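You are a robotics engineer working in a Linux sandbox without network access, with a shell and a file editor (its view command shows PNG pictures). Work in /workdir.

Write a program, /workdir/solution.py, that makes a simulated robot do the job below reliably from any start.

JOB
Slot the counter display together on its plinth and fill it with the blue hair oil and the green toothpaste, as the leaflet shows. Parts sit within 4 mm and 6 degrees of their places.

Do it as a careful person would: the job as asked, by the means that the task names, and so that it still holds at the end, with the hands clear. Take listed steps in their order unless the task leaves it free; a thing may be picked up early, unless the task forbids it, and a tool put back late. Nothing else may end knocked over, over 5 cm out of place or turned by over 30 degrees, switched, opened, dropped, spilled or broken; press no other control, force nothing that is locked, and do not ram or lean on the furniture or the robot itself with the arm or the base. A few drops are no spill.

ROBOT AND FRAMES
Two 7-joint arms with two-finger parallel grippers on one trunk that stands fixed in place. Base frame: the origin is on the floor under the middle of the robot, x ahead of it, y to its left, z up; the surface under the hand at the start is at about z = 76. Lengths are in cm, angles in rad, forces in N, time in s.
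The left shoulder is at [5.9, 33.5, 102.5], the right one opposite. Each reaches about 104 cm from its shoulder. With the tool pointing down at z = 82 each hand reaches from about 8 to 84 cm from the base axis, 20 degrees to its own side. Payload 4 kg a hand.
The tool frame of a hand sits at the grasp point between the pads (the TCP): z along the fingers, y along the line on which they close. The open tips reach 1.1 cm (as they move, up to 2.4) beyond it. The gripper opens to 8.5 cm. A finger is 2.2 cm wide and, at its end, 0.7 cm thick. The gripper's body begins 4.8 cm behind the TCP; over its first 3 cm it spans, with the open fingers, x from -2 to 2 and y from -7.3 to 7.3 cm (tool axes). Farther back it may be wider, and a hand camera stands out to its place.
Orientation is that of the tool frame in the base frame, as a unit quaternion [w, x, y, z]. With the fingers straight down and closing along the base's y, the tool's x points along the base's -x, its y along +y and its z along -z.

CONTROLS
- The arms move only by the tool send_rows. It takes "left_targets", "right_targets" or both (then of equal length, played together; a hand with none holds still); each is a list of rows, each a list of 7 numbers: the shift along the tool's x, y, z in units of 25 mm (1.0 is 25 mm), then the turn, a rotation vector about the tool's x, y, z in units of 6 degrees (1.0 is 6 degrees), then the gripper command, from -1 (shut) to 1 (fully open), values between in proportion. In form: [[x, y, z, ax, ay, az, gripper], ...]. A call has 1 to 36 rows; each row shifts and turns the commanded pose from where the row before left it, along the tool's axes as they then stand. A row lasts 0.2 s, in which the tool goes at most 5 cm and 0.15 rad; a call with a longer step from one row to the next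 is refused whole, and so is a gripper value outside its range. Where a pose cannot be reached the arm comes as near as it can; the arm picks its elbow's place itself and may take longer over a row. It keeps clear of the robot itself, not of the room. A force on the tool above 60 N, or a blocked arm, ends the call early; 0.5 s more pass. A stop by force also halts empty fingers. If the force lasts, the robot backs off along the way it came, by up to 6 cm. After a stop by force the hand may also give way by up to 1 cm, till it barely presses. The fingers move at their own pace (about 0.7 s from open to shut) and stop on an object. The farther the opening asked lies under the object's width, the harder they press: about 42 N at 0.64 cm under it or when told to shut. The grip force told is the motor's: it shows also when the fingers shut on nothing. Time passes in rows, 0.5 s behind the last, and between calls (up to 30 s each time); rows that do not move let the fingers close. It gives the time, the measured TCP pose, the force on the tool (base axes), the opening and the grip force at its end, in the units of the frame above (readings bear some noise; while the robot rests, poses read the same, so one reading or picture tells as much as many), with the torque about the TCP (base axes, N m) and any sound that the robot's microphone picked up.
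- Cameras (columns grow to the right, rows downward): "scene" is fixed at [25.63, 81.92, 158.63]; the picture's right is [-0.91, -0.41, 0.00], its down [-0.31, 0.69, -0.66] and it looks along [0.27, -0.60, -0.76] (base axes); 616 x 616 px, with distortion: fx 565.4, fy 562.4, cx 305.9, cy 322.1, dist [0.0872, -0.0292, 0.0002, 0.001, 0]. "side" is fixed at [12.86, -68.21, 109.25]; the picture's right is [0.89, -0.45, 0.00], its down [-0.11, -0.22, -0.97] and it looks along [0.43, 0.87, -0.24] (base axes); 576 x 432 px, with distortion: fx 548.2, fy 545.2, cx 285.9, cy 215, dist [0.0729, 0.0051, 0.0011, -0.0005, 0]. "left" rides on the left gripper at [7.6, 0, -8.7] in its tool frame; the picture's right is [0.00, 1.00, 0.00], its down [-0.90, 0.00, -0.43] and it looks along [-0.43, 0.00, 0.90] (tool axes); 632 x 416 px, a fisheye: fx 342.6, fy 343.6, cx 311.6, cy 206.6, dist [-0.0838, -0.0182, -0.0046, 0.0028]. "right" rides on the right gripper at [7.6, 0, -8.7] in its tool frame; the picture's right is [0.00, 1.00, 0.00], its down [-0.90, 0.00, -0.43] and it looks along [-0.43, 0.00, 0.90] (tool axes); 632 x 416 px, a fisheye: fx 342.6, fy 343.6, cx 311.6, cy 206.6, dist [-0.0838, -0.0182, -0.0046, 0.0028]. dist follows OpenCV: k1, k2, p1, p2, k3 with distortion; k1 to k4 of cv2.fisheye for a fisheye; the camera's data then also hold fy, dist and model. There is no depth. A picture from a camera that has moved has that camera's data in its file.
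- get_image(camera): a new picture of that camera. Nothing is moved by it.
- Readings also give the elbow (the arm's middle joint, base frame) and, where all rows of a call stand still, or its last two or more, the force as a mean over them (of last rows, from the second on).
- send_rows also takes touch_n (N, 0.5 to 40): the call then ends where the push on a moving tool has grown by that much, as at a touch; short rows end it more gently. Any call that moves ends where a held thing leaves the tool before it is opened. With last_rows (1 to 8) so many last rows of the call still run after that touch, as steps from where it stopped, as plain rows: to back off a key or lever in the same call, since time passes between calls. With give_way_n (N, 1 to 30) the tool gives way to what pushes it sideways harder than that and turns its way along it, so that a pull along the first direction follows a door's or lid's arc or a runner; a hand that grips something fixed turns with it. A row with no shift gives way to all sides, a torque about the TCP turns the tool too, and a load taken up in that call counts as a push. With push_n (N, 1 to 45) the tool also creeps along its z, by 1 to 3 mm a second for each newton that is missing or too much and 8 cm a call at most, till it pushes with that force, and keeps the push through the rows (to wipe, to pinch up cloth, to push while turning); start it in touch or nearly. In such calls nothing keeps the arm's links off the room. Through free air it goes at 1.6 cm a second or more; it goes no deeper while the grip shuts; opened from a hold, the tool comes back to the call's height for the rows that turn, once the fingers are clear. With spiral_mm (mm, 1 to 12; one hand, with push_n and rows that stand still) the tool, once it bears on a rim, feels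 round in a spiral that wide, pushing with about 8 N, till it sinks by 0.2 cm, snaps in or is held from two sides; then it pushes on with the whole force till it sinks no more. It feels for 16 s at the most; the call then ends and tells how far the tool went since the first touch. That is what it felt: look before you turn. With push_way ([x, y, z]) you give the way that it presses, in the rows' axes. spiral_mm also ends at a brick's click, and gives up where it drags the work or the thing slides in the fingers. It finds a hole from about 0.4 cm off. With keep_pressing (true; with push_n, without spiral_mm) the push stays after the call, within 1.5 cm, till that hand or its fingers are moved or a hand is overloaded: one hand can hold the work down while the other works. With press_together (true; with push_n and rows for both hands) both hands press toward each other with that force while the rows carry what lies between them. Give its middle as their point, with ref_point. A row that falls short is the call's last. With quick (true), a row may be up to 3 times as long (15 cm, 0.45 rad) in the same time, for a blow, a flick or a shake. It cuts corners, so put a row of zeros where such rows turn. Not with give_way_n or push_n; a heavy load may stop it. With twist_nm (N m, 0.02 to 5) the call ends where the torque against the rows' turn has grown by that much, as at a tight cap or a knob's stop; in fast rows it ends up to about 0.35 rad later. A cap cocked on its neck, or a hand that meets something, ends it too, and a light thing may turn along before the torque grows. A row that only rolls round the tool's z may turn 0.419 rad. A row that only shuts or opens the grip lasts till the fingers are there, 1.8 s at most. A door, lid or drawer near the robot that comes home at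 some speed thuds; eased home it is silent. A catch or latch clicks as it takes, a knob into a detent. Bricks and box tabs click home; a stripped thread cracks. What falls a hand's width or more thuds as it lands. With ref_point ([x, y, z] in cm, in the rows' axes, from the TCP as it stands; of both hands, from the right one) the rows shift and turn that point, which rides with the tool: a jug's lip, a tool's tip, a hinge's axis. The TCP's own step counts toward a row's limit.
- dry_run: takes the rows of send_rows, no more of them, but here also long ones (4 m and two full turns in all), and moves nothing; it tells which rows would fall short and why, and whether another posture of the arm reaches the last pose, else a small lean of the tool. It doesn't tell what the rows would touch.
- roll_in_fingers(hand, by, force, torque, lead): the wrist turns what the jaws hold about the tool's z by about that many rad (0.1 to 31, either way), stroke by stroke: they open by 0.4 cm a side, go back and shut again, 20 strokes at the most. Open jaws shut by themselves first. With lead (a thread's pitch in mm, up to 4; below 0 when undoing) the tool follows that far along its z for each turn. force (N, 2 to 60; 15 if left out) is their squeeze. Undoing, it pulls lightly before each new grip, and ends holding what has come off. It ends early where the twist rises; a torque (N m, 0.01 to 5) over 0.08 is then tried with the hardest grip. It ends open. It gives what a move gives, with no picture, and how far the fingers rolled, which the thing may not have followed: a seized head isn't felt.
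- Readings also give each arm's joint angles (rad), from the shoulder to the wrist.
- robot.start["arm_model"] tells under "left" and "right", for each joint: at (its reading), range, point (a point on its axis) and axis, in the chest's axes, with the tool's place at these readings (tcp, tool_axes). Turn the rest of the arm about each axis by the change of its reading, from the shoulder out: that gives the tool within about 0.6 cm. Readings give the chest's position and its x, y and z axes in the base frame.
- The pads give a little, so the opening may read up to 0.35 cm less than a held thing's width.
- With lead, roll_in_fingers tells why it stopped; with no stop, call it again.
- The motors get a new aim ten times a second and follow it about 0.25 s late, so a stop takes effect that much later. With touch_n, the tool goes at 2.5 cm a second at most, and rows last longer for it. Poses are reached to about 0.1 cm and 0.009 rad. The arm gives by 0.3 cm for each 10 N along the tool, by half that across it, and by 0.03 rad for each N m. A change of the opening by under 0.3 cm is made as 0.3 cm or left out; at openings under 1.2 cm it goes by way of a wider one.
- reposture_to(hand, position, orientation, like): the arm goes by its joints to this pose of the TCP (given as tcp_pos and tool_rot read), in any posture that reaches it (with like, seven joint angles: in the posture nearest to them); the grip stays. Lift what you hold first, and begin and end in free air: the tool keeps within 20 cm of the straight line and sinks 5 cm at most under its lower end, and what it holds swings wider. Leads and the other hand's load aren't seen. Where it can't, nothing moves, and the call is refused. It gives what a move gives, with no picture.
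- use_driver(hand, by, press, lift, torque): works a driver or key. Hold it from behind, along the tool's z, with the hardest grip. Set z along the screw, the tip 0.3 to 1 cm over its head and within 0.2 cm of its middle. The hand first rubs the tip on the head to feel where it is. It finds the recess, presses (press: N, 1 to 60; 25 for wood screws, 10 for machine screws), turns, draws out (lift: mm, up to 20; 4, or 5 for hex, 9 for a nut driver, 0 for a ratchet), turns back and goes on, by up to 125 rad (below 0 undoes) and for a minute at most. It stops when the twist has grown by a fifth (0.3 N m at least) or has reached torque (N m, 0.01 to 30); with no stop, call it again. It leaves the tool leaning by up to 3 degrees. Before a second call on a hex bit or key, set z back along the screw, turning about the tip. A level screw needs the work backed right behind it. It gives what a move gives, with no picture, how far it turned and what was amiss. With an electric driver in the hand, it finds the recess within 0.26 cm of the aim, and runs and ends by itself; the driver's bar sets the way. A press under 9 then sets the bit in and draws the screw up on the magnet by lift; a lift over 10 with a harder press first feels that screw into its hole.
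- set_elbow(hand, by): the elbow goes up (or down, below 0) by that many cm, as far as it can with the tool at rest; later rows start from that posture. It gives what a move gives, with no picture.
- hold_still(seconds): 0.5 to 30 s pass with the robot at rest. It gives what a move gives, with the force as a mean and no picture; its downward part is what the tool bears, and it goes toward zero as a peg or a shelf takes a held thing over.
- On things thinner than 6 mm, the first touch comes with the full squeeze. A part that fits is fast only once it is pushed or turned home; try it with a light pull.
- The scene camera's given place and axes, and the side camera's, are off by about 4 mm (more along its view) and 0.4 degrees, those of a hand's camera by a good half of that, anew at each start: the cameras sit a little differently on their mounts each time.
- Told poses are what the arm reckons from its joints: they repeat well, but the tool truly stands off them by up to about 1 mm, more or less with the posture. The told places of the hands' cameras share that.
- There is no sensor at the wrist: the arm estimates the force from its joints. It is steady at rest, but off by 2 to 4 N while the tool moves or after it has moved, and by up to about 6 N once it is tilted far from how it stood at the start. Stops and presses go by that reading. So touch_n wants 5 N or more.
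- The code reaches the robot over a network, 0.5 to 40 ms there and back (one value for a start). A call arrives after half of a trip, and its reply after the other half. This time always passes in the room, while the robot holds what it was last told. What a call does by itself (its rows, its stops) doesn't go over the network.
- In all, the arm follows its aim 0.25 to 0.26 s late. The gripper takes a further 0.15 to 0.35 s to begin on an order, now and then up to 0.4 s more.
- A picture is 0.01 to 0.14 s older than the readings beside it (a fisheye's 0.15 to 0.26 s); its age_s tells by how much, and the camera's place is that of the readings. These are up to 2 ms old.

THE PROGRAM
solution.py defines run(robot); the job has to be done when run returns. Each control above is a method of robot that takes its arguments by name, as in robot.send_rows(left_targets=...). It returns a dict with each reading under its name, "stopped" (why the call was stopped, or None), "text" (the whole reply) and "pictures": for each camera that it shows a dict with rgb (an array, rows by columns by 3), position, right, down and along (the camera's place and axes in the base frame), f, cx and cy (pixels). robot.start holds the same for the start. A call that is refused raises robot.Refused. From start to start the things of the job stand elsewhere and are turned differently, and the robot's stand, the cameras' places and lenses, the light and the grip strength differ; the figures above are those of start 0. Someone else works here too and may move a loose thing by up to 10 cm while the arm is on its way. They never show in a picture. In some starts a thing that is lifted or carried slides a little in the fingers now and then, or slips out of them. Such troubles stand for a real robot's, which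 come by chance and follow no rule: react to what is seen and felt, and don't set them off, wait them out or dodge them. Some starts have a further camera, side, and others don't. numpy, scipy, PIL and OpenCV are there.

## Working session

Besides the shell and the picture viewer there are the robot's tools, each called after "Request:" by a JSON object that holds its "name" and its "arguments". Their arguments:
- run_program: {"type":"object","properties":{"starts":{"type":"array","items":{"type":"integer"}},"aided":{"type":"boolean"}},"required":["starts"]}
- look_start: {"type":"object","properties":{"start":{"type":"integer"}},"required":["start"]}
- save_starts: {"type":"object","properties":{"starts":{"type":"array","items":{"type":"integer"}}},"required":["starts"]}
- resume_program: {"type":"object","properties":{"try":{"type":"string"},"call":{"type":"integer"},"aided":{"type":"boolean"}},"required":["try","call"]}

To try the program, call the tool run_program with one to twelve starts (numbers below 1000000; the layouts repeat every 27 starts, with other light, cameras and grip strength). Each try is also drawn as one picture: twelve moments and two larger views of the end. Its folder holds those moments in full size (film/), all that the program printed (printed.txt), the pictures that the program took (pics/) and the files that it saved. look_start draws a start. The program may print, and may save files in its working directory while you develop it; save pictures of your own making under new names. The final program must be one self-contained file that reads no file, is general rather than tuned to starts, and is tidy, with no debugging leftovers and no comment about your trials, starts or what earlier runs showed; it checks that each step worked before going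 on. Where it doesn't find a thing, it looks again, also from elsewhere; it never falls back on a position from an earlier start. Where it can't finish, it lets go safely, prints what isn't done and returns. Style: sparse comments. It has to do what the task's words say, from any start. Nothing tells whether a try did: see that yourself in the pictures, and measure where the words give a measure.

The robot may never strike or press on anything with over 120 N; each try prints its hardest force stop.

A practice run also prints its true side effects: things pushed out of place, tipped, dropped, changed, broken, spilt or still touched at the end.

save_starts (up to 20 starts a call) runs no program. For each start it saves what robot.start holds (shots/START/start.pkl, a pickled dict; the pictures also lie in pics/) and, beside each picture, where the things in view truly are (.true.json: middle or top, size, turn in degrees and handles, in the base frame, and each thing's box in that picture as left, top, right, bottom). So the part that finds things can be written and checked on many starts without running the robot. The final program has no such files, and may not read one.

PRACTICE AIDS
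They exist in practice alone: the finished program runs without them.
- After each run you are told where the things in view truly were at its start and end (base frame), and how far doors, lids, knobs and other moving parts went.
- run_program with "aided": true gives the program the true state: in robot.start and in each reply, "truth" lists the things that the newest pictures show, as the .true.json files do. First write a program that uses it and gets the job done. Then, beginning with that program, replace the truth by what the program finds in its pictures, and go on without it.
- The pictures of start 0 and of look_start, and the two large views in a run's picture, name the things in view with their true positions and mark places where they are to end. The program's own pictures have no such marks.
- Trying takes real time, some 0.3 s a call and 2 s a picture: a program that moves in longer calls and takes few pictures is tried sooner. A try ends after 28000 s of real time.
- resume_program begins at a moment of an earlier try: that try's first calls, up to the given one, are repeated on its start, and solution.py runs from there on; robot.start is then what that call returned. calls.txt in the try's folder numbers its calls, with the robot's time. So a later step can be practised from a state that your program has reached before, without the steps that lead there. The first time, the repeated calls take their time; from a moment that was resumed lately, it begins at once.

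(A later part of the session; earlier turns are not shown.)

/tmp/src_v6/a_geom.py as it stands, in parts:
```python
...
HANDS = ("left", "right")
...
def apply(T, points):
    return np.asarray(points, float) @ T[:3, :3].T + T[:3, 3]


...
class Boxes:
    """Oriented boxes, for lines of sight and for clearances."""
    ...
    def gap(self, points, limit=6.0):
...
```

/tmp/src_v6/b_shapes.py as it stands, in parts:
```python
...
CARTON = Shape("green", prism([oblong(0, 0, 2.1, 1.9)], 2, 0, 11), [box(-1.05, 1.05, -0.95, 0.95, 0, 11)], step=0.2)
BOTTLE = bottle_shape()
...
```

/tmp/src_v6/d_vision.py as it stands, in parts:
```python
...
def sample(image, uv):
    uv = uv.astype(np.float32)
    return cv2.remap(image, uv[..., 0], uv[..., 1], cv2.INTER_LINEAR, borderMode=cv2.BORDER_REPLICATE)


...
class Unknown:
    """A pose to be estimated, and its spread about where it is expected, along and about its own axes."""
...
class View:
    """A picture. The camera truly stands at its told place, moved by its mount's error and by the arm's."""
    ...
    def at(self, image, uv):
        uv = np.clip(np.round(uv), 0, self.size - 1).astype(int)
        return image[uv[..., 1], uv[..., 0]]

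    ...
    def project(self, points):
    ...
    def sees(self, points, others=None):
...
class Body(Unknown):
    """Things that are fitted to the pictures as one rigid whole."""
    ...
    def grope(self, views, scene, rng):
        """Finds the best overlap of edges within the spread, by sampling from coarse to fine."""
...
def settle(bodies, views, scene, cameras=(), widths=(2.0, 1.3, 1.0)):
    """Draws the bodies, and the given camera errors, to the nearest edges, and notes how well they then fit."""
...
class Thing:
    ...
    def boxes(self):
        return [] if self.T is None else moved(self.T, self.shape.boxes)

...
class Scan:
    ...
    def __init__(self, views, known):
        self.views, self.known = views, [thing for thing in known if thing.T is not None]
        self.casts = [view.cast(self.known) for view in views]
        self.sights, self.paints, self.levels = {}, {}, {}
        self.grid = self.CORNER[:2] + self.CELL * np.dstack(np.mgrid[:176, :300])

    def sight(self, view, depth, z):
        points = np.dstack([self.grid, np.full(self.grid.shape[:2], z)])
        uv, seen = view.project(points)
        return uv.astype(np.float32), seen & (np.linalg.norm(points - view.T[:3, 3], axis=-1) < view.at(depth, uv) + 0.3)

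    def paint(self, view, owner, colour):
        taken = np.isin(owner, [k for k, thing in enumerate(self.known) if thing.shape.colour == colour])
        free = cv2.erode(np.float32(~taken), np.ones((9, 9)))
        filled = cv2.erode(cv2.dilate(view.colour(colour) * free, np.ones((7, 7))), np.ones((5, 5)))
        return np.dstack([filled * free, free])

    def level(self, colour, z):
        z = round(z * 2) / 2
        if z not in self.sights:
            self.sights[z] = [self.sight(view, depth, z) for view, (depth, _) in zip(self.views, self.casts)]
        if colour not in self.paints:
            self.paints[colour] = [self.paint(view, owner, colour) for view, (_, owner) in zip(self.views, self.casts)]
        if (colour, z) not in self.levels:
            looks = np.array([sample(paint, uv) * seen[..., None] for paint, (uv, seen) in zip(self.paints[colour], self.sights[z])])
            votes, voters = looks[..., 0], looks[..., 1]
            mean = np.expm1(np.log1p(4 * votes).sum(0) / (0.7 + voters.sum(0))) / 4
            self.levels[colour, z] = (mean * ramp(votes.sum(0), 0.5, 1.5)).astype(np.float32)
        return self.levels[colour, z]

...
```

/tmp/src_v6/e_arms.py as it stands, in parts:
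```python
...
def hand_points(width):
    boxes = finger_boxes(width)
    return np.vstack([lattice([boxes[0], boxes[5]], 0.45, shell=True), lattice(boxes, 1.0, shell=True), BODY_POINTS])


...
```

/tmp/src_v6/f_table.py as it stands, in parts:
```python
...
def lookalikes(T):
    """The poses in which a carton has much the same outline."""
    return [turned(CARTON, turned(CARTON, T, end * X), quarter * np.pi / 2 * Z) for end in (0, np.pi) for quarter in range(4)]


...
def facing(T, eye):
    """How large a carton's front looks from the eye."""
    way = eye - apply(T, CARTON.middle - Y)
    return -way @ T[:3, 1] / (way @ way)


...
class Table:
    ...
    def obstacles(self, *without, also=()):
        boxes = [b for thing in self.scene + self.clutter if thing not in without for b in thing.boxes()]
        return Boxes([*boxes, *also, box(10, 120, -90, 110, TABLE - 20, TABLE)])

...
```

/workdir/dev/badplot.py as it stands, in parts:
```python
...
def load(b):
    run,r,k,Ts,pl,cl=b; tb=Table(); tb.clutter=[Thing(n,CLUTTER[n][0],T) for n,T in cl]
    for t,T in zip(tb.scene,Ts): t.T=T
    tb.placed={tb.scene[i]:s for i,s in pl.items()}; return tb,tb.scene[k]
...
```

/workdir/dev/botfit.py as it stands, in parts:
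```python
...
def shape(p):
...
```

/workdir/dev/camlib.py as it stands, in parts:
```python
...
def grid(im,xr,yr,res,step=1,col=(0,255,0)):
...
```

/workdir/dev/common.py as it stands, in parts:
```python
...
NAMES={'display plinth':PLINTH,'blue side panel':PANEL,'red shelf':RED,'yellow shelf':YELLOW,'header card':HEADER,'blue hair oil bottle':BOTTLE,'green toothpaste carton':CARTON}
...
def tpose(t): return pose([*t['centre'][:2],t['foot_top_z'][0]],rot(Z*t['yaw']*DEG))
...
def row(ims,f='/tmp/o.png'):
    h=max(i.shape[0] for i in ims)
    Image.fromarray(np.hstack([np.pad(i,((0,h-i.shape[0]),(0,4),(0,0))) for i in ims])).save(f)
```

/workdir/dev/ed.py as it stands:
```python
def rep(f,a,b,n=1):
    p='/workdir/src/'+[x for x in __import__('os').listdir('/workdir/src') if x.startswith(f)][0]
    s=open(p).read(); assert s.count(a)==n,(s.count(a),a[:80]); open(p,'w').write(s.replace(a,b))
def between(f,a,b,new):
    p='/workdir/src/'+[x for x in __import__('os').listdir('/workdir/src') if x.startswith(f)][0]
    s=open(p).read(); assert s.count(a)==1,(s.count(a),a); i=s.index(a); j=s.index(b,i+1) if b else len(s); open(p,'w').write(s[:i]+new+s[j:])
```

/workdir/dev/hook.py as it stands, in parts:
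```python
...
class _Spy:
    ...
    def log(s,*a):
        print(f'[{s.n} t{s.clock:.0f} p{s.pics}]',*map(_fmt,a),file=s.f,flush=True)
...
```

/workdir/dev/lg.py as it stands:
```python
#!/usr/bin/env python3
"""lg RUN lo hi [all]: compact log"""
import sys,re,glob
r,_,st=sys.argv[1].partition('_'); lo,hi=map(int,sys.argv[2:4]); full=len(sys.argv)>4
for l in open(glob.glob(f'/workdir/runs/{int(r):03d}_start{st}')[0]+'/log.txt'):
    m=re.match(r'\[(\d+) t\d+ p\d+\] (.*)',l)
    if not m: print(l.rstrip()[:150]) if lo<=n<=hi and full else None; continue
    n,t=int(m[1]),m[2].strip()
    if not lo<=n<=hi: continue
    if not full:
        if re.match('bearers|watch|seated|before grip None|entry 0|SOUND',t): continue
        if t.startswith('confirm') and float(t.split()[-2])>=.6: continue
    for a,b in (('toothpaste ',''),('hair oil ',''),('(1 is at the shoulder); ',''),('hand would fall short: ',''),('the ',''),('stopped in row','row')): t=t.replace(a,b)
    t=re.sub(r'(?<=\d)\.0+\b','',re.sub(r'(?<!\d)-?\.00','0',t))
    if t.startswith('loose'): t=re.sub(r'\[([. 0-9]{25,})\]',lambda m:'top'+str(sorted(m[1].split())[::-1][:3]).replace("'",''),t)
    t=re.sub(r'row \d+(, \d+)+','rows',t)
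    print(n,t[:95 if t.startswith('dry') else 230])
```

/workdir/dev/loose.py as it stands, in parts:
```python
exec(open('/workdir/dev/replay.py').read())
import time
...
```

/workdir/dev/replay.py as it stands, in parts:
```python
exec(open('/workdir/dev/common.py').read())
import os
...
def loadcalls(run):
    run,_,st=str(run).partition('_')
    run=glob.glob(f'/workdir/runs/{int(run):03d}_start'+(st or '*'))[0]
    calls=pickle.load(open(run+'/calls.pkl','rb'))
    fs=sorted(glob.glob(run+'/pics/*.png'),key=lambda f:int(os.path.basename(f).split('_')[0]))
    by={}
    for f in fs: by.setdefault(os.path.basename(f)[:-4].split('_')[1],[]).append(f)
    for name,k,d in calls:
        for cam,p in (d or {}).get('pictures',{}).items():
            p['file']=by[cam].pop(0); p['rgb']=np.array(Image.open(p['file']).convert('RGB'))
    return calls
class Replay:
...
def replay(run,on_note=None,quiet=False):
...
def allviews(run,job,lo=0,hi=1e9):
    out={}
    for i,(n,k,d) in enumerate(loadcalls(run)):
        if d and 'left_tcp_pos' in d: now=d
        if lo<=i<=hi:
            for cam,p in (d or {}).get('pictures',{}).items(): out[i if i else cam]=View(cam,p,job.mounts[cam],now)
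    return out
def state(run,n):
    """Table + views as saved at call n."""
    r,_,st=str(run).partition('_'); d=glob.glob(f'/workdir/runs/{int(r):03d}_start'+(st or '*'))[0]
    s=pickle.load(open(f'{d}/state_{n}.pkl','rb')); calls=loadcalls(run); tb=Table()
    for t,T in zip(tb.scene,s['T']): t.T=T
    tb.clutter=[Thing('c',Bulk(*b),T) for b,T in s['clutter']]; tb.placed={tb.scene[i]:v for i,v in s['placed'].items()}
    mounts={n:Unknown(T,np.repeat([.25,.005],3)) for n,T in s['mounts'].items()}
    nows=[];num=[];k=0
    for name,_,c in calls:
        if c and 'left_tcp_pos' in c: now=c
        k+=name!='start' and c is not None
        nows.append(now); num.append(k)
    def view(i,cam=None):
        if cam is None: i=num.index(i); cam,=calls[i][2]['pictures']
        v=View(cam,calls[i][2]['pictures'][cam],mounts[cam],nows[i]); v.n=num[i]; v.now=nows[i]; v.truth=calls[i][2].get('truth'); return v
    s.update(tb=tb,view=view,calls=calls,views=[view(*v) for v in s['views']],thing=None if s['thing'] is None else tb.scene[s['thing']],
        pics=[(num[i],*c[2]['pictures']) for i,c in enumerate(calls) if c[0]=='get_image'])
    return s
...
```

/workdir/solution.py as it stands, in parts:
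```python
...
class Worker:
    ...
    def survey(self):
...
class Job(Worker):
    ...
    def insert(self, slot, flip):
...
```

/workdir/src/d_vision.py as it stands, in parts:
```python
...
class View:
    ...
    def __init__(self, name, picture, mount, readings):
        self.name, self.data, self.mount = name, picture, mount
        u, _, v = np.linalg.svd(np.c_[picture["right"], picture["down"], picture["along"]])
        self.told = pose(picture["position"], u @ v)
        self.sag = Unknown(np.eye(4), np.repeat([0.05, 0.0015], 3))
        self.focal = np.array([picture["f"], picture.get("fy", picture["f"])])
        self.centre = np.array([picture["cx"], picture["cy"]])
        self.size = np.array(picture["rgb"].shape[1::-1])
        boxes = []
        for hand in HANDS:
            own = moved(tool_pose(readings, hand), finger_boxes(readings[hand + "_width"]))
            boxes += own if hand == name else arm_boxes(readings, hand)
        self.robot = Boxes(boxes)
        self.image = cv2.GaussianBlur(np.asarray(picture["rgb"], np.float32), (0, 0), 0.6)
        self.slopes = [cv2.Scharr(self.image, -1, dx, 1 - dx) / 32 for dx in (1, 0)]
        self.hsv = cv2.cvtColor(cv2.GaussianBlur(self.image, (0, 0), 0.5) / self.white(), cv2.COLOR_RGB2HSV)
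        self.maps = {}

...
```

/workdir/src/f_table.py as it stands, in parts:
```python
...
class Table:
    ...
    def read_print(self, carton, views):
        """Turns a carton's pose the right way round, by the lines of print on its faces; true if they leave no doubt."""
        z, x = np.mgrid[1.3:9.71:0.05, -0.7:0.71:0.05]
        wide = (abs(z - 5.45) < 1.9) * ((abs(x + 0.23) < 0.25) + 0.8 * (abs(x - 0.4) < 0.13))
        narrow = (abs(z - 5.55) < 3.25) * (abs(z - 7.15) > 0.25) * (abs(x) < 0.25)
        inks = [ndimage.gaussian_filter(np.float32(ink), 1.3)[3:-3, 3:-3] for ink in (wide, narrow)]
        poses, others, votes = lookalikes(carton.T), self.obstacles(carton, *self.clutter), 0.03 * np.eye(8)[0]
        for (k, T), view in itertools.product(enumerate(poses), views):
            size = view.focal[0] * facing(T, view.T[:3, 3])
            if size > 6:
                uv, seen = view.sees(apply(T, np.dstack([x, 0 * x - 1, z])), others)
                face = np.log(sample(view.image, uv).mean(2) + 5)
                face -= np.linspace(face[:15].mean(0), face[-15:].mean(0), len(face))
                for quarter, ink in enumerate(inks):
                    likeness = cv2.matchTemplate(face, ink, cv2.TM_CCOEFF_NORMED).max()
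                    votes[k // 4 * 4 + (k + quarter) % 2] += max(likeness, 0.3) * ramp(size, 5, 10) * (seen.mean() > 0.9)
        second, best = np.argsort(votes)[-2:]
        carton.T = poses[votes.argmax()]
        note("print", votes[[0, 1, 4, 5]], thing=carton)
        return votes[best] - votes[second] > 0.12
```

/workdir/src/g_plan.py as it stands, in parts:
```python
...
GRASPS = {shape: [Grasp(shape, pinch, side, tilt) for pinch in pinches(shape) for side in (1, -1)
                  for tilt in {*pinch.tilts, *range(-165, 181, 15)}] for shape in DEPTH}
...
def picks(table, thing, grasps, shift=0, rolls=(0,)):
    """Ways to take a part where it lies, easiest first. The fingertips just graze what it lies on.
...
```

View /tmp/o.png

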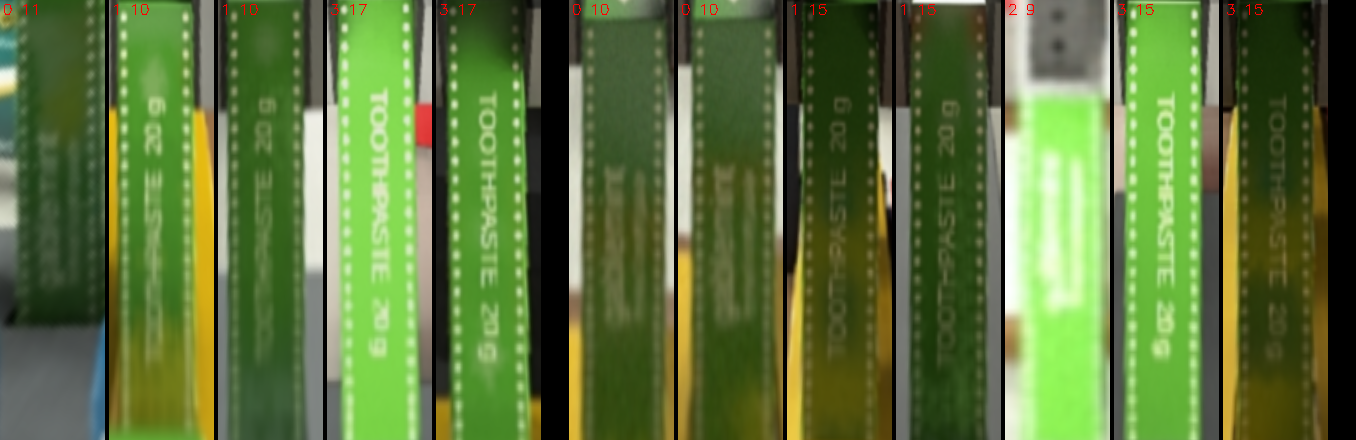

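```bash
cd /workdir && cat > dev/cartdata.py <<'E'
exec(open('/workdir/dev/replay.py').read())
z,x=np.mgrid[0:11.01:0.05,-1.5:1.51:0.05]
out=[]
for d in sorted(glob.glob('/workdir/runs/02[789]_*')):
    if not os.path.exists(d+'/calls.pkl'): continue
    run=d.split('/')[-1].replace('start','')
    calls=loadcalls(run); mount=Unknown(np.eye(4),np.ones(6))
    for i,(n,k,d) in enumerate(calls):
        if d and 'left_tcp_pos' in d: now=d
        if n!='get_image' or i%2: continue
        (cam,p),=d['pictures'].items()
        if cam not in HANDS: continue
        tr=d['truth']; tr=tr['things'] if isinstance(tr,dict) else tr
        tr=[t for t in tr if t['name'] in NAMES and t['tilt']<2]
        ths=[Thing(t['name'],NAMES[t['name']],tpose(t)) for t in tr]
        v=None
        for c in ths:
            if c.shape is not CARTON: continue
            done=False
            for q in range(4):
                T=lookalikes(c.T)[q]
                size=p['f']*facing(T,np.array(p['position']))
                if size>5.5:
                    v=v or View(cam,p,mount,now)
                    others=Boxes(b for o in ths if o is not c for b in o.boxes())
                    P=np.dstack([x,0*x-1,z])
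                    uv,seen=v.sees(apply(T,P[60:160:10,16:46:7]),others)
                    if seen.mean()>.95:
                        if not done:
                            b=Body([c],[.25,.25,.1,.01,.01,.02]); b.grope([v],ths,np.random.default_rng(0)); settle([b],[v],ths); done=True; T=lookalikes(c.T)[q]
                        uv,_=v.project(apply(T,P))
                        out.append(dict(run=run,n=i,q=q,size=size,im=np.uint8(np.clip(sample(v.image,uv),0,255)),support=b.support,full=v.sees(apply(T,P[26:195:10,16:46:7]),others)[1].mean(),z=c.T[2,3]))
    print(run,len(out),flush=True)
pickle.dump(out,open('/tmp/cart.pkl','wb'))
E
time python3 dev/cartdata.py 2>&1 | tail -3; cat > /tmp/v.py <<'E'
exec(open('/workdir/dev/common.py').read())
D=pickle.load(open('/tmp/cart.pkl','rb'))
W=[d for d in D if d['q']%2==0]; print(len(W),np.histogram([d['size'] for d in W],[5,6,7,8,9,10,12,20])[0],len(D))
rng=np.random.default_rng(0); ims=[]
for d in sorted(rng.choice(W,24),key=lambda d:d['size']):
    im=d['im'][::-1].copy(); cv2.putText(im,f"{d['size']:.0f}",(2,14),0,.5,(255,0,0),1); ims.append(im)
row(ims)
E
python3 /tmp/v.py
```

```text
029_115 387
029_116 447
029_122 459
244 [55 72 23 20  3 20 45] 459
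real	1m53.660s
user	2m13.641s
sys	0m3.398s
```

View /tmp/o.png

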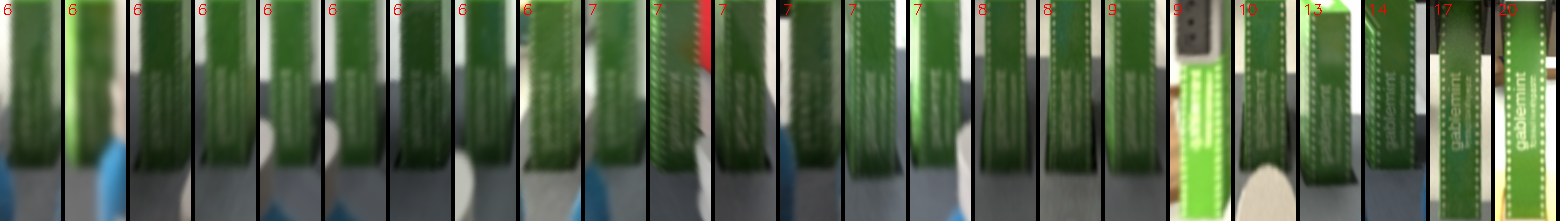

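```bash
cd /workdir && cat > /tmp/v.py <<'E'
exec(open('/workdir/dev/common.py').read())
D=pickle.load(open('/tmp/cart.pkl','rb'))
z,x=np.mgrid[0:11.01:0.05,-1.5:1.51:0.05]
W=[d for d in D if d['q']%2==0]
def F(d,w=20):
    f=np.log(d['im'].astype(np.float32).mean(2)+5)[:,30-w:31+w]
    return f
# mean of sharp ones, aligned
S=[F(d)[56:166] for d in W if d['size']>13]
ref=S[-1][8:-8,8:-8]
for it in range(3):
    A=[]
    for f in S:
        m=cv2.matchTemplate(f,ref,cv2.TM_CCOEFF_NORMED); i,j=np.unravel_index(m.argmax(),m.shape)
        g=np.roll(f,(8-i,8-j),(0,1)); c=g[8:-8,8:-8]; A.append((g-c.mean())/c.std())
    M=np.mean(A,0); ref=M[8:-8,8:-8].astype(np.float32)
print(len(S)); print(np.c_[x[0,10:51],M[16:92].mean(0)].round(2).tolist())
row([cv2.resize(np.uint8(np.clip(M[::-1]*50+80,0,255)),None,fx=4,fy=4)[...,None].repeat(3,2)])
E
python3 /tmp/v.py
```

```text
42
[[-1.0, 1.27], [-0.95, 0.18], [-0.9, 0.5], [-0.85, 0.89], [-0.8, 0.65], [-0.75, -0.1], [-0.7, -0.72], [-0.65, -0.88], [-0.6, -0.79], [-0.55, -0.65], [-0.5, -0.34], [-0.45, 0.43], [-0.4, 1.11], [-0.35, 1.15], [-0.3, 0.99], [-0.25, 0.97], [-0.2, 0.92], [-0.15, 0.87], [-0.1, 0.97], [-0.05, 0.89], [0.0, 0.26], [0.05, -0.5], [0.1, -0.81], [0.15, -0.89], [0.2, -0.78], [0.25, -0.2], [0.3, 0.54], [0.35, 0.82], [0.4, 0.76], [0.45, 0.63], [0.5, 0.25], [0.55, -0.45], [0.6, -0.9], [0.65, -0.96], [0.7, -0.72], [0.75, -0.05], [0.8, 0.68], [0.85, 0.89], [0.9, 0.48], [0.95, 0.17], [1.0, 1.32]]
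```

View /tmp/o.png

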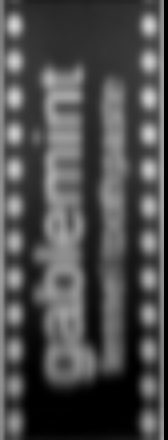

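```bash
cd /workdir && cat > /tmp/v.py <<'E'
exec(open('/workdir/dev/common.py').read())
D=pickle.load(open('/tmp/cart.pkl','rb'))
def run(z0,z1,base,lat,tw,blur,small=.8,jit=0):
    z,x=np.mgrid[0:11.01:0.05,-1.5:1.51:0.05]; a,b=int(z0*20),int(z1*20)+1
    wide=(abs(z-5.5)<1.95)*((abs(x+.23)<.25)+small*(abs(x-.4)<.13)); narrow=(abs(z-5.5)<3.25)*(abs(x)<.25)
    inks=[ndimage.gaussian_filter(np.float32(i),blur)[a+4:b-4,30-tw:31+tw] for i in (wide,wide[:,::-1],narrow)]
    R=[]; rng=np.random.default_rng(0)
    for d in D:
        j=int(rng.integers(-jit,jit+1))
        f=np.log(d['im'].astype(np.float32).mean(2)+5)[a:b,30-lat+j:31+lat+j]
        f=f-np.linspace(f[:base].mean(0),f[-base:].mean(0),len(f))
        R.append([d['q']%2,d['size'],d['z']>78.5 or d['full']>.9 and d['z']>77]+[cv2.matchTemplate(np.float32(f),i,cv2.TM_CCOEFF_NORMED).max() for i in inks])
    R=np.array(R); w=R[R[:,0]==0]; n=R[R[:,0]==1]
    print((z0,z1,base,lat,tw,blur,jit))
    for lo,hi in ((5,7),(7,9),(9,12),(12,30)):
        m=(w[:,1]>lo)&(w[:,1]<=hi); dd=w[m,3]-w[m,4]; k=(n[:,1]>lo)&(n[:,1]<=hi)
        print('  ',lo,m.sum(),'up-down',np.percentile(dd,[0,5,25,50]).round(2),'like',np.median(w[m,3]).round(2),'wide-narrow',np.percentile(w[m,3]-w[m,5],[0,10,50]).round(2),'narrow-wide',np.percentile(n[k,5]-n[k,3:5].max(1),[0,10,50]).round(2))
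run(1.3,9.7,15,14,11,1.3,jit=3)
run(1.3,9.7,15,20,12,1.3,jit=3)
run(2.7,8.3,12,20,12,1.3,jit=3)
run(2.7,8.3,12,20,13,1.3,jit=3)
run(2.7,8.3,12,22,14,1.5,jit=3)
E
python3 /tmp/v.py
```

```text
(1.3, 9.7, 15, 14, 11, 1.3, 3)
   5 127 up-down [-0.1   0.04  0.1   0.16] like 0.37 wide-narrow [-0.32  0.2   0.33] narrow-wide [-0.6  -0.06  0.02]
   7 43 up-down [-0.    0.01  0.1   0.15] like 0.58 wide-narrow [-0.08  0.18  0.35] narrow-wide [-0.2  -0.04  0.1 ]
   9 23 up-down [0.09 0.11 0.15 0.24] like 0.52 wide-narrow [0.15 0.21 0.35] narrow-wide [-0.16 -0.07  0.32]
   12 51 up-down [0.12 0.14 0.2  0.25] like 0.85 wide-narrow [0.16 0.25 0.42] narrow-wide [-0.17  0.    0.34]
(1.3, 9.7, 15, 20, 12, 1.3, 3)
   5 127 up-down [-0.08  0.01  0.05  0.07] like 0.36 wide-narrow [-0.33  0.14  0.28] narrow-wide [-0.26 -0.07  0.02]
   7 43 up-down [-0.32 -0.02  0.04  0.09] like 0.56 wide-narrow [-0.27  0.12  0.28] narrow-wide [-0.18 -0.07  0.08]
   9 23 up-down [0.04 0.05 0.09 0.11] like 0.51 wide-narrow [0.06 0.18 0.33] narrow-wide [-0.16 -0.09  0.32]
   12 51 up-down [0.04 0.07 0.15 0.19] like 0.85 wide-narrow [-0.02  0.21  0.38] narrow-wide [-0.17  0.01  0.34]
(2.7, 8.3, 12, 20, 12, 1.3, 3)
   5 127 up-down [-0.04  0.04  0.1   0.15] like 0.83 wide-narrow [-0.11  0.27  0.36] narrow-wide [-0.51 -0.42 -0.3 ]
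   7 43 up-down [-0.34 -0.11  0.1   0.2 ] like 0.85 wide-narrow [-0.22  0.22  0.33] narrow-wide [-0.47 -0.41 -0.19]
   9 23 up-down [0.03 0.09 0.14 0.16] like 0.88 wide-narrow [0.23 0.26 0.34] narrow-wide [-0.45 -0.36 -0.03]
   12 51 up-down [0.1  0.14 0.16 0.21] like 0.86 wide-narrow [0.14 0.26 0.32] narrow-wide [-0.39 -0.16 -0.02]
(2.7, 8.3, 12, 20, 13, 1.3, 3)
   5 127 up-down [-0.04  0.07  0.14  0.19] like 0.83 wide-narrow [-0.11  0.27  0.38] narrow-wide [-0.46 -0.41 -0.28]
   7 43 up-down [-0.31 -0.1   0.13  0.27] like 0.85 wide-narrow [-0.22  0.27  0.36] narrow-wide [-0.44 -0.38 -0.2 ]
   9 23 up-down [0.03 0.1  0.16 0.27] like 0.89 wide-narrow [0.26 0.31 0.37] narrow-wide [-0.45 -0.35 -0.07]
   12 51 up-down [0.12 0.16 0.21 0.32] like 0.86 wide-narrow [0.12 0.31 0.38] narrow-wide [-0.36 -0.19 -0.03]
(2.7, 8.3, 12, 22, 14, 1.5, 3)
   5 127 up-down [-0.05  0.05  0.14  0.2 ] like 0.84 wide-narrow [-0.09  0.27  0.4 ] narrow-wide [-0.45 -0.39 -0.26]
   7 43 up-down [-0.29 -0.09  0.12  0.22] like 0.86 wide-narrow [-0.24  0.26  0.38] narrow-wide [-0.42 -0.39 -0.2 ]
   9 23 up-down [0.04 0.12 0.16 0.21] like 0.89 wide-narrow [0.2  0.34 0.4 ] narrow-wide [-0.42 -0.35 -0.04]
   12 51 up-down [0.12 0.15 0.19 0.28] like 0.87 wide-narrow [0.11 0.31 0.38] narrow-wide [-0.43 -0.2  -0.03]
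```

```bash
cd /workdir && cat >> /tmp/v.py <<'E'
print('=== held only')
D=[d for d in D if d['z']>83.5 and d['full']>.9]
run(1.3,9.7,15,14,11,1.3,jit=5)
run(1.3,9.7,15,21,14,1.3,jit=5)
run(1.3,9.7,15,22,14,1.6,jit=5)
run(1.3,9.7,15,22,14,1.6,.7,jit=5)
E
python3 /tmp/v.py 2>&1 | sed -n '/held only/,$p'
```

```text
=== held only
(1.3, 9.7, 15, 14, 11, 1.3, 5)
   5 2 up-down [0.14 0.14 0.15 0.15] like 0.86 wide-narrow [0.4  0.41 0.45] narrow-wide [0.05 0.21 0.44]
Traceback (most recent call last):
  File "/tmp/v.py", line 25, in <module>
    run(1.3,9.7,15,14,11,1.3,jit=5)
    ~~~^^^^^^^^^^^^^^^^^^^^^^^^^^^^
  File "/tmp/v.py", line 17, in run
    print('  ',lo,m.sum(),'up-down',np.percentile(dd,[0,5,25,50]).round(2),'like',np.median(w[m,3]).round(2),'wide-narrow',np.percentile(w[m,3]-w[m,5],[0,10,50]).round(2),'narrow-wide',np.percentile(n[k,5]-n[k,3:5].max(1),[0,10,50]).round(2))
                                    ~~~~~~~~~~~~~^^^^^^^^^^^^^^^^
IndexError: index -1 is out of bounds for axis 0 with size 0
```

```bash
cd /workdir && sed -i 's/for lo,hi in ((5,7),(7,9),(9,12),(12,30)):/for lo,hi in ((5,12),(12,30)):/; s/d\[.z.\]>83.5/d["z"]>80.5/' /tmp/v.py && python3 /tmp/v.py 2>&1 | sed -n '/held only/,$p' | head -20
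```

```text
=== held only
(1.3, 9.7, 15, 14, 11, 1.3, 5)
   5 5 up-down [-0.03  0.01  0.14  0.21] like 0.85 wide-narrow [0.33 0.34 0.41] narrow-wide [-0.16 -0.06  0.36]
   12 39 up-down [0.04 0.06 0.12 0.22] like 0.85 wide-narrow [0.17 0.23 0.42] narrow-wide [-0.04  0.03  0.31]
(1.3, 9.7, 15, 21, 14, 1.3, 5)
   5 5 up-down [0.13 0.14 0.17 0.2 ] like 0.87 wide-narrow [0.37 0.37 0.4 ] narrow-wide [-0.19  0.13  0.34]
   12 39 up-down [0.14 0.16 0.21 0.28] like 0.85 wide-narrow [0.3  0.35 0.45] narrow-wide [-0.06  0.21  0.32]
(1.3, 9.7, 15, 22, 14, 1.6, 5)
   5 5 up-down [0.13 0.14 0.16 0.2 ] like 0.87 wide-narrow [0.36 0.37 0.39] narrow-wide [-0.2   0.13  0.34]
   12 39 up-down [0.13 0.15 0.19 0.27] like 0.85 wide-narrow [0.3  0.35 0.45] narrow-wide [-0.08  0.2   0.31]
(1.3, 9.7, 15, 22, 14, 1.6, 5)
   5 5 up-down [0.15 0.15 0.18 0.2 ] like 0.87 wide-narrow [0.36 0.37 0.39] narrow-wide [-0.19  0.11  0.31]
   12 39 up-down [0.13 0.16 0.21 0.28] like 0.84 wide-narrow [0.29 0.34 0.44] narrow-wide [-0.08  0.18  0.29]
```

```bash
cd /workdir && cat dev/ed.py dev/smoke.py build.sh; python3 - <<'E'
exec(open('/workdir/dev/ed.py').read())
rep('f_','''        z, x = np.mgrid[1.3:9.71:0.05, -0.7:0.71:0.05]
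        wide = (abs(z - 5.45) < 1.9) * ((abs(x + 0.23) < 0.25) + 0.8 * (abs(x - 0.4) < 0.13))
        narrow = (abs(z - 5.55) < 3.25) * (abs(z - 7.15) > 0.25) * (abs(x) < 0.25)
        inks = [ndimage.gaussian_filter(np.float32(ink), 1.3)[3:-3, 3:-3] for ink in (wide, narrow)]
''','''        z, x = np.mgrid[1.3:9.71:0.05, -1.05:1.06:0.05]
        wide = (abs(z - 5.5) < 1.95) * ((abs(x + 0.23) < 0.25) + 0.75 * (abs(x - 0.4) < 0.13))
        narrow = (abs(z - 5.5) < 3.25) * (abs(x) < 0.25)      # one of these reads upward and the other downward
        inks = [ndimage.gaussian_filter(np.float32(ink), 1.3)[4:-4, 7:-7] for ink in (wide, narrow)]
''')
rep('d_','''        self.sights, self.paints, self.levels = {}, {}, {}
''','''        self.paints, self.levels = {}, {}
''')
between('d_','''    def sight(self, view, depth, z):''','''    def paint(self''','''    def sight(self, view, depth, paint, z):
        points = np.dstack([self.grid, np.full(self.grid.shape[:2], z)])
        uv, seen = view.project(points)
        seen &= np.linalg.norm(points - view.T[:3, 3], axis=-1) < view.at(depth, uv) + 0.3
        return sample(paint, uv) * seen[..., None]

''')
rep('d_','''        if z not in self.sights:
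            self.sights[z] = [self.sight(view, depth, z) for view, (depth, _) in zip(self.views, self.casts)]
''','')
rep('d_','''np.array([sample(paint, uv) * seen[..., None] for paint, (uv, seen) in zip(self.paints[colour], self.sights[z])])''',
'''np.array([self.sight(view, depth, paint, z) for view, (depth, _), paint in zip(self.views, self.casts, self.paints[colour])])''')
E
sed -n '/def sight/,/def volume/p' src/d_vision.py
```

```text
def rep(f,a,b,n=1):
    p='/workdir/src/'+[x for x in __import__('os').listdir('/workdir/src') if x.startswith(f)][0]
    s=open(p).read(); assert s.count(a)==n,(s.count(a),a[:80]); open(p,'w').write(s.replace(a,b))
def between(f,a,b,new):
    p='/workdir/src/'+[x for x in __import__('os').listdir('/workdir/src') if x.startswith(f)][0]
    s=open(p).read(); assert s.count(a)==1,(s.count(a),a); i=s.index(a); j=s.index(b,i+1) if b else len(s); open(p,'w').write(s[:i]+new+s[j:])
import sys,os
exec(open('/workdir/dev/replay.py').read())
sys.path.insert(0,'/workdir'); os.makedirs('/tmp/smoke',exist_ok=True); os.chdir('/tmp/smoke')
import solution
solution.run(Replay(sys.argv[1]))
#!/bin/bash
# ./build.sh            final build (note lines stripped)
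# ./build.sh dev [DROPS] [SEED]  e.g. ./build.sh dev "dict(side=.5,yellow=1,red=1,toothpaste=.4,hair=.4,header=1)"
cd /workdir
if [ "$1" = dev ]; then cat src/*.py dev/hook.py > solution.py; echo "_DROP=${2:-dict()}; _SEED=${3:-0}" >> solution.py
else cat src/*.py | grep -vE '^ *note\(' > solution.py; fi
python3 -c "import solution" && wc -l solution.py
    def sight(self, view, depth, paint, z):
        points = np.dstack([self.grid, np.full(self.grid.shape[:2], z)])
        uv, seen = view.project(points)
        seen &= np.linalg.norm(points - view.T[:3, 3], axis=-1) < view.at(depth, uv) + 0.3
        return sample(paint, uv) * seen[..., None]

    def paint(self, view, owner, colour):
        taken = np.isin(owner, [k for k, thing in enumerate(self.known) if thing.shape.colour == colour])
        free = cv2.erode(np.float32(~taken), np.ones((9, 9)))
        filled = cv2.erode(cv2.dilate(view.colour(colour) * free, np.ones((7, 7))), np.ones((5, 5)))
        return np.dstack([filled * free, free])

    def level(self, colour, z):
        z = round(z * 2) / 2
        if colour not in self.paints:
            self.paints[colour] = [self.paint(view, owner, colour) for view, (_, owner) in zip(self.views, self.casts)]
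        if (colour, z) not in self.levels:
            looks = np.array([self.sight(view, depth, paint, z) for view, (depth, _), paint in zip(self.views, self.casts, self.paints[colour])])
            votes, voters = looks[..., 0], looks[..., 1]
            mean = np.expm1(np.log1p(4 * votes).sum(0) / (0.7 + voters.sum(0))) / 4
            self.levels[colour, z] = (mean * ramp(votes.sum(0), 0.5, 1.5)).astype(np.float32)
        return self.levels[colour, z]

    def volume(self, colour):
```

```bash
cd /workdir && cat > /tmp/mem.py <<'E'
exec(open('/workdir/dev/replay.py').read())
import tracemalloc,time
r=Replay('28_31'); job=Job(r); tracemalloc.start(); t0=time.process_time()
def note(*a,**k):
    c,p=tracemalloc.get_traced_memory(); print(a[:2],c>>20,p>>20,round(time.process_time()-t0)); tracemalloc.reset_peak()
job.survey()
print(tracemalloc.get_traced_memory()[0]>>20)
E
python3 /tmp/mem.py; cat > /tmp/m2.py <<'E'
import resource,sys
sys.path.insert(0,'/workdir')
import numpy,scipy.ndimage,cv2
print(resource.getrusage(0).ru_maxrss>>10)
import solution
print(resource.getrusage(0).ru_maxrss>>10)
E
python3 /tmp/m2.py; grep -h END runs/029*/log.txt runs/028*/log.txt; cat runs/029_start119/printed.txt; free -m
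```

```text
('kit', 'plinth') 83 208 5
('kit', 'shelves') 96 214 11
('kit', 'side panels') 102 227 18
('kit', 'goods') 115 233 28
('kit', 'header card') 115 246 34
('clutter', 'leaflet') 170 246 39
('clutter', 'spray bottle') 193 217 42
('clutter', 'tape dispenser') 194 214 45
('calibrated', 39) 266 313 73
('clutter', 'leaflet') 378 405 81
('clutter', 'spray bottle') 418 443 86
('clutter', 'tape dispenser') 419 440 90
0
74
93
[812 t1604 p224] END real 2164.78 cpu 255.04 rss 719
[990 t1896 p256] END real 2545.85 cpu 236.73 rss 680
[978 t1767 p254] END real 2444.32 cpu 265.16 rss 641
[821 t1626 p216] END real 2244.92 cpu 227.84 rss 705
[1134 t1856 p297] END real 2443.17 cpu 305.93 rss 721
[309 t1001 p85] END real 1959.68 cpu 775.70 rss 679
[739 t1105 p219] END real 1744.70 cpu 162.29 rss 719
[799 t1087 p259] END real 1739.01 cpu 137.18 rss 721
[732 t1090 p206] END real 1690.47 cpu 151.81 rss 717
[712 t1066 p195] END real 1604.83 cpu 134.74 rss 720
[751 t1126 p204] END real 1722.46 cpu 141.17 rss 721
[846 t1249 p260] END real 1910.72 cpu 186.89 rss 718
               total        used        free      shared  buff/cache   available
Mem:            3984         413        3100          13         713        3571
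Swap:              0           0           0
```

```bash
cd /workdir && python3 - <<'E'
exec(open('/workdir/dev/ed.py').read())
rep('d_','''        return sample(paint, uv) * seen[..., None]
''','''        return sample(paint, uv) * np.float32(seen / 255)[..., None]
''')
rep('d_','''        return np.dstack([filled * free, free])
''','''        return np.uint8(255 * np.dstack([filled * free, free]))
''')
E
python3 /tmp/mem.py | tail -5; python3 dev/lg.py 29_111 714 812 all | grep -v " dry " | cut -c1-200
```

```text
('calibrated', 39) 266 313 74
('clutter', 'leaflet') 313 389 82
('clutter', 'spray bottle') 332 356 86
('clutter', 'tape dispenser') 333 353 90
0
714 TROUBLE bottle slipped out of fingers
728 spot [46.50 28 87]
732 spot [46.50 28 86.50]
732 loose [46.50 28 86.50] [.54] [.87 .87 .87] | T 46 27.6 85.9 y-83 t25 d[.03 0 .05] -1.5 myt25
732 confirm plinth 10 <-.04 .06 -.02|0.1 -0.1 -0.2> .83 3372.47
732 confirm carton 1 <.02 -.06 -.02|-0.2 -0.1 -0.3> .69 144.50
732 confirm carton 1 <0 -.02 .01|0 0 -0.2> .71 140.96
732 confirm carton 1 <.01 -.04 .02|-0 -0.1 -0.3> .65 144.35
732 confirm carton 1 <.01 -.03 .01|0 -0 -0.3> .75 145.89
732 confirm carton 1 <.04 0 .06|-1.3 -0.2 0> .71 113.88
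732 confirm red shelf 1 <0 .01 .04|-0.1 0 -0.2> .90 1046.46
733 plan bottle left -2 .75 [0 0 9.60] [0 .14 -.99] 10.15 True
739 confirm bottle 1 <-.04 -.01 .02|0 -0 0.1> .84 134.86
739 confirm bottle 1 <0 0 .01|0.1 -0.1 0.1> .84 134.75
739 way out [0 0 0] 0
744 before grip None <0 -.02 -.02|-0.1 0.4 -0.1> | T 46 27.6 85.9 y-83 t25 d[-.02 -.01 .08] -1.3 myt25
746 gripped 1.99 37.80 [-.40 -1.10 0] | T 46 27.6 85.9 y-84 t25 d[-.02 -.01 .08] -0.3 myt25
748 TROUBLE fingers did not get hold of bottle
762 spot [46.50 28 87]
766 spot [46.50 28 86.50]
766 loose [46.50 28 86.50] [.48] [.88 .88 .88] | T 46 27.6 85.9 y-84 t25 d[.01 -.03 .08] -0.6 myt25
766 confirm plinth 10 <0 -.01 .01|-0 0 0> .85 3356.61
766 confirm carton 1 <.01 .01 -.01|0.1 -0 -0.2> .75 137.90
766 confirm carton 1 <.01 .01 -.01|0.1 -0 -0.2> .77 139.18
766 confirm carton 1 <0 .03 0|0.2 0.1 -0.1> .73 143.24
766 confirm carton 1 <.01 -.01 -.01|-0.1 0 0.2> .77 144.28
766 confirm carton 1 <.03 -.09 0|-0.5 -0.1 -0> .75 121.61
766 confirm red shelf 1 <0 0 .01|-0.2 0 -0> .89 1004.24
767 plan bottle left -2 .72 [0 0 9.60] [0 -.14 -.99] 10.16 True
772 confirm bottle 1 <-.04 -.01 .01|0 -0 0.2> .84 134.61
772 confirm bottle 1 <0 0 .01|0.1 -0.1 0.1> .84 134.39
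772 way out [0 0 0] 0
775 before grip None <-.02 .05 .06|0 0.2 -0.1> | T 46 27.6 85.9 y-84 t25 d[-.03 -.04 .10] -0.3 myt25
777 gripped 1.99 37.60 [-2 -.90 2.20] | T 45.9 27.6 85.9 y-84 t25 d[.07 -.04 .10] -0.3 myt25
779 TROUBLE fingers did not get hold of bottle
793 spot [46.50 27.50 86.50]
797 spot [46.50 28 86.50]
797 loose [46.50 28 86.50] [.51 .49] [.89 .89 .89] | T 45.9 27.6 85.9 y-84 t25 d[.10 -.04 .04] -0.8 myt25
797 confirm plinth 10 <0 -.02 -.02|-0.1 -0 -0> .87 3298.21
797 confirm carton 1 <0 0 0|0 -0.1 -0.1> .77 115.21
797 confirm carton 1 <.01 .01 0|0 -0 0> .71 137.17
797 confirm carton 1 <.01 .01 0|0.1 0 -0.2> .77 140.94
797 confirm carton 1 <.06 0 0|-0 -0.3 -0.2> .71 143.04
797 confirm carton 1 <.02 -.03 -.01|-0.2 -0 0> .76 125.91
797 confirm red shelf 1 <-.01 0 .01|-0.1 0 -0> .94 998.11
798 plan bottle left -2 .70 [0 0 9.60] [0 0 -1] 189.31 True
803 confirm bottle 1 <.02 -.09 0|-0 -0 1.4> .78 41.73
803 confirm bottle 1 <.01 0 0|0 -0.1 0.1> .78 41.78
803 way out [0 0 0] 0
806 before grip None <-.06 -.01 .02|0.1 0 0.2> | T 45.9 27.6 85.9 y-84 t25 d[.13 -.13 .04] 0.7 myt25
808 gripped 1.99 38 [1.20 -1 1.70] | T 45.9 27.6 85.9 y-84 t25 d[.13 -.13 .04] 0.7 myt25
810 TROUBLE fingers did not get hold of bottle
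810 STOP 3 times
810 Traceback (most recent call last):
  File "solution.py", line 1946, in work
    self.step(0.1 * max(spent[len(table.placed)] - 8, 0))
    ~~~~~~~~~^^^^^^^^^^^^^^^^^^^^^^^^^^^^^^^^^^^^^^^^^^^^
  File "solution.py", line 1930, in step
    return self.fetch(self.table.next_step(), vary)
           ~~~~~~~~~~^^^^^^^^^^^^^^^^^^^^^^^^^^^^^^
  File "solution.py", line 2065, in fetch2
    return fetch(things,vary)
  File "solution.py", line 1699, in fetch
    self.hold = Hold(hand, thing, self.take(hand, thing, grasp, upward(T), rotvec(turn)[2]))
                                  ~~~~~~~~~^^^^^^^^^^^^^^^^^^^^^^^^^^^^^^^^^^^^^^^^^^^^^^^^
  File "solution.py", line 1684, in take
    raise Trouble(f"the fingers did not get hold of the {thing.name}", None if self.hold else thing)
<run_path>.Trouble: the fingers did not get hold of the hair oil bottle

During handling of the above exception, another exception occurred:

Traceback (most recent call last):
  File "solution.py", line 1970, in run
    job.work()
    ~~~~~~~~^^
  File "solution.py", line 1952, in work
    note("TROUBLE", trouble)
    ~~~~^^^^^^^^^^^^^^^^^^^^
  File "solution.py", line 2034, in note
    if _TR.count(_TR[-1])>=3+3*('no arm' in _TR[-1]) and 'slipped' not in _TR[-1]: raise RuntimeError('3 times')
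                                                                                   ^^^^^^^^^^^^^^^^^^^^^^^^^^^^^
RuntimeError: 3 times

812 FINAL [[.10 0] [.13 0] [.12 0] [.15 1] [.24 178] [.19 1] [.16 0] [.14 0] [.09 0]]
812 END real 2164.78 cpu 255.04 rss 719
```

```bash
cd /workdir && cat dev/crop.py; python3 dev/crop.py 29_111 732 46 27.6 85.9
```

```text
"""crop RUN N x y z: views of state N round a point"""
import sys; sys.path.insert(0,'/workdir/dev')
from replay import *
def crops(s,p,things=None):
    ims=[]
    for v in s['views']:
        uv,ok=v.project(np.array(p,float)); im=overlay(v,things or [s['thing']],s['tb'].scene,2,False)
        if v.name in HANDS: im=im[::-1,::-1]
        if ok: ims.append(cv2.getRectSubPix(np.ascontiguousarray(im),(280,280),tuple(map(float,2*uv))))
    ims+=[0*ims[0]]*(-len(ims)%4); Image.fromarray(np.vstack([np.hstack(ims[i:i+4]) for i in range(0,len(ims),4)])).save('/tmp/o.png')
if __name__=='__main__': crops(state(sys.argv[1],int(sys.argv[2])),sys.argv[3:6])
```

View /tmp/o.png

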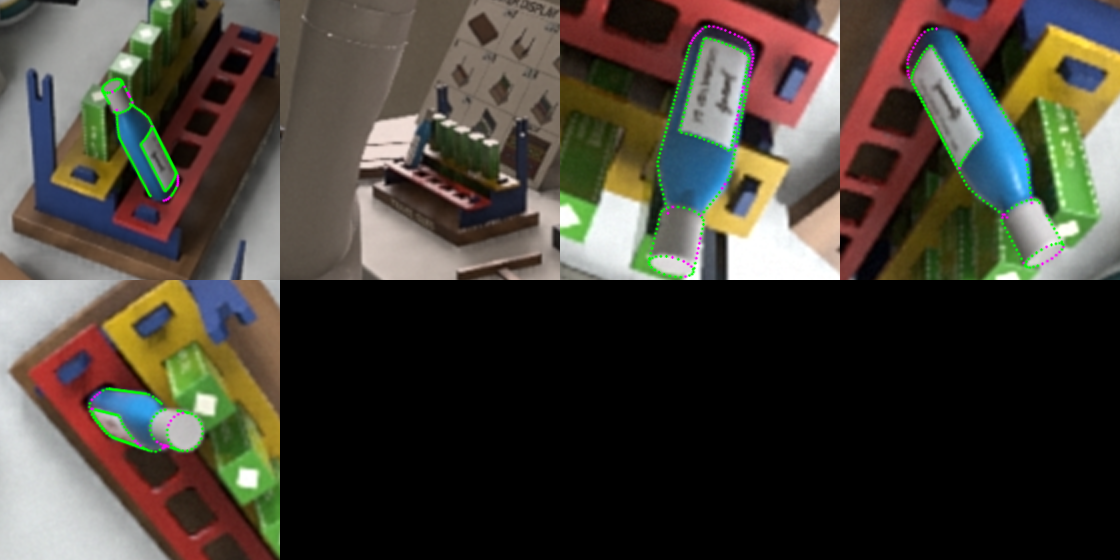

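```bash
cd /workdir && cat src/c_hand.py; cat > /tmp/t.py <<'E'
exec(open('/workdir/dev/replay.py').read())
s=state('29_111',732); tb=s['tb']; th=s['thing']; ob=tb.obstacles(th)
for m in picks(tb,th,GRASPS[BOTTLE])[:40]:
    if m.hand=='left': print(round(m.cost,2),m.grasp.contact,m.grasp.T[:3,1],m.grasp.T[:3,2],m.grasp.seats,[round(ob.gap(apply(m.T,hand_points(m.grasp.width))+u*Z,1),2) for u in (0,.3,.6)])
E
python3 /tmp/t.py
```

```text
# ---------------------------------------------------------------- the robot's own shape

UPPER_ARM, FOREARM, WRIST = 42.1, 31.4, 31.0
LENS = np.array([7.6, 0, -8.7])
DOWN = np.diag([-1.0, 1, -1])


def tip(width):
    return np.sqrt(5.7 ** 2 - (width / 2 - 0.5) ** 2) - 3.26


def finger_boxes(width):
    y, z = width / 2, tip(width)
    boxes = []
    for s in (-1, 1):
        boxes += [box(-1.1, 1.1, s * y, s * (y + 0.7), z - 3.75, z),
                  box(-0.8, 0.8, s * (y + 0.7), s * (y + 1.3), z - 4.3, z - 0.6),
                  box(-1.4, 1.4, s * (y + 0.2), s * (y + 3.1), z - 5.7, z - 4.2),
                  beam((0, s * (y + 0.9), z - 5.2), (0, s * 1.3, -8.4), 1.9, 0.6),
                  beam((0, s * (y + 2.6), z - 5.3), (0, s * 6.3, z - 10), 1.2, 0.6)]
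    return boxes + [box(-1.6, 1.6, -3, 3, -6.5, -5), box(-2, 2, -5, 5, -10, -6.5)]


BODY_BOXES = [box(-3.7, 3.7, -3.7, 3.7, -15, -9.5), box(-4, 4, -4, 4, -WRIST - 3, -15), box(0, 8, -4.7, 4.7, -19, -14.5),
              box(6.3, 10, -1.5, 1.5, -12.3, -8.1), box(3, 8, -0.8, 0.8, -14, -10.7), box(-5.6, -3.3, -1.6, 1.6, -12, -8.3)]


def tool_pose(readings, hand):
    w, *xyz = readings[hand + "_tool_rot"]
    return pose(readings[hand + "_tcp_pos"], Rotation.from_quat([*xyz, w]).as_matrix())


def shoulder(hand):
    return np.array([5.9, 33.5 * SIDE[hand], 102.5])


def arm_boxes(readings, hand):
    T, elbow = tool_pose(readings, hand), np.array(readings[hand + "_elbow"])
    links = [beam(shoulder(hand) - 30 * Z, shoulder(hand), 6, 6), beam(shoulder(hand), elbow, 6.5, 6.5),
             beam(elbow, apply(T, -WRIST * Z), 6, 6), (pose(elbow), np.full(3, 6.5))]
    return moved(T, finger_boxes(readings[hand + "_width"]) + BODY_BOXES) + links

0.0 [0.  0.  5.2] [1. 0. 0.] [ 0.     0.5   -0.866] False [0.9, 0.9, 0.9]
0.03 [0.  0.  5.2] [-1. -0. -0.] [ 0.     0.5   -0.866] False [0.9, 0.9, 0.9]
0.13 [0.  0.  9.6] [1. 0. 0.] [ 0.     0.5   -0.866] False [0.07, 0.37, 0.67]
0.16 [0.  0.  3.4] [-1. -0. -0.] [ 0.     0.5   -0.866] False [0.38, 0.41, 0.59]
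0.17 [0.  0.  9.6] [-1. -0. -0.] [-0.     0.53  -0.848] True [0.11, 0.41, 0.71]
0.17 [0.  0.  9.6] [-1. -0. -0.] [-0.     0.643 -0.766] True [0.25, 0.5, 0.78]
0.18 [0.  0.  9.6] [1. 0. 0.] [ 0.     0.259 -0.966] False [-0.3, -0.05, 0.25]
0.18 [0.  0.  9.6] [-1. -0. -0.] [ 0.     0.5   -0.866] False [0.07, 0.37, 0.67]
0.23 [0.  0.  9.6] [-1. -0. -0.] [-0.     0.407 -0.914] True [-0.06, 0.24, 0.54]
0.29 [0.  0.  9.6] [-1. -0. -0.] [-0.     0.276 -0.961] True [-0.3, -0.01, 0.28]
0.3 [0.  0.  3.4] [1. 0. 0.] [ 0.     0.5   -0.866] False [0.38, 0.41, 0.59]
0.31 [0.  0.  9.6] [-1. -0. -0.] [ 0.     0.259 -0.966] False [-0.3, -0.05, 0.25]
0.47 [0.  0.  9.6] [1. 0. 0.] [ 0.     0.707 -0.707] False [0.29, 0.54, 0.82]
0.47 [0.  0.  9.6] [-1. -0. -0.] [ 0.     0.707 -0.707] False [0.29, 0.54, 0.82]
0.56 [0.  0.  9.6] [-1. -0. -0.] [ 0.     0.139 -0.99 ] True [-0.3, -0.26, 0.04]
0.63 [0.  0.  5.2] [1. 0. 0.] [ 0.     0.259 -0.966] False [0.11, 0.11, 0.29]
0.74 [0.  0.  1.7] [-1. -0. -0.] [ 0.     0.5   -0.866] False [0.16, 0.4, 0.66]
0.76 [0.  0.  5.2] [-1. -0. -0.] [ 0.     0.259 -0.966] False [0.11, 0.11, 0.29]
0.83 [0.  0.  9.6] [-1. -0. -0.] [ 0.     0.743 -0.669] True [0.31, 0.56, 0.84]
```

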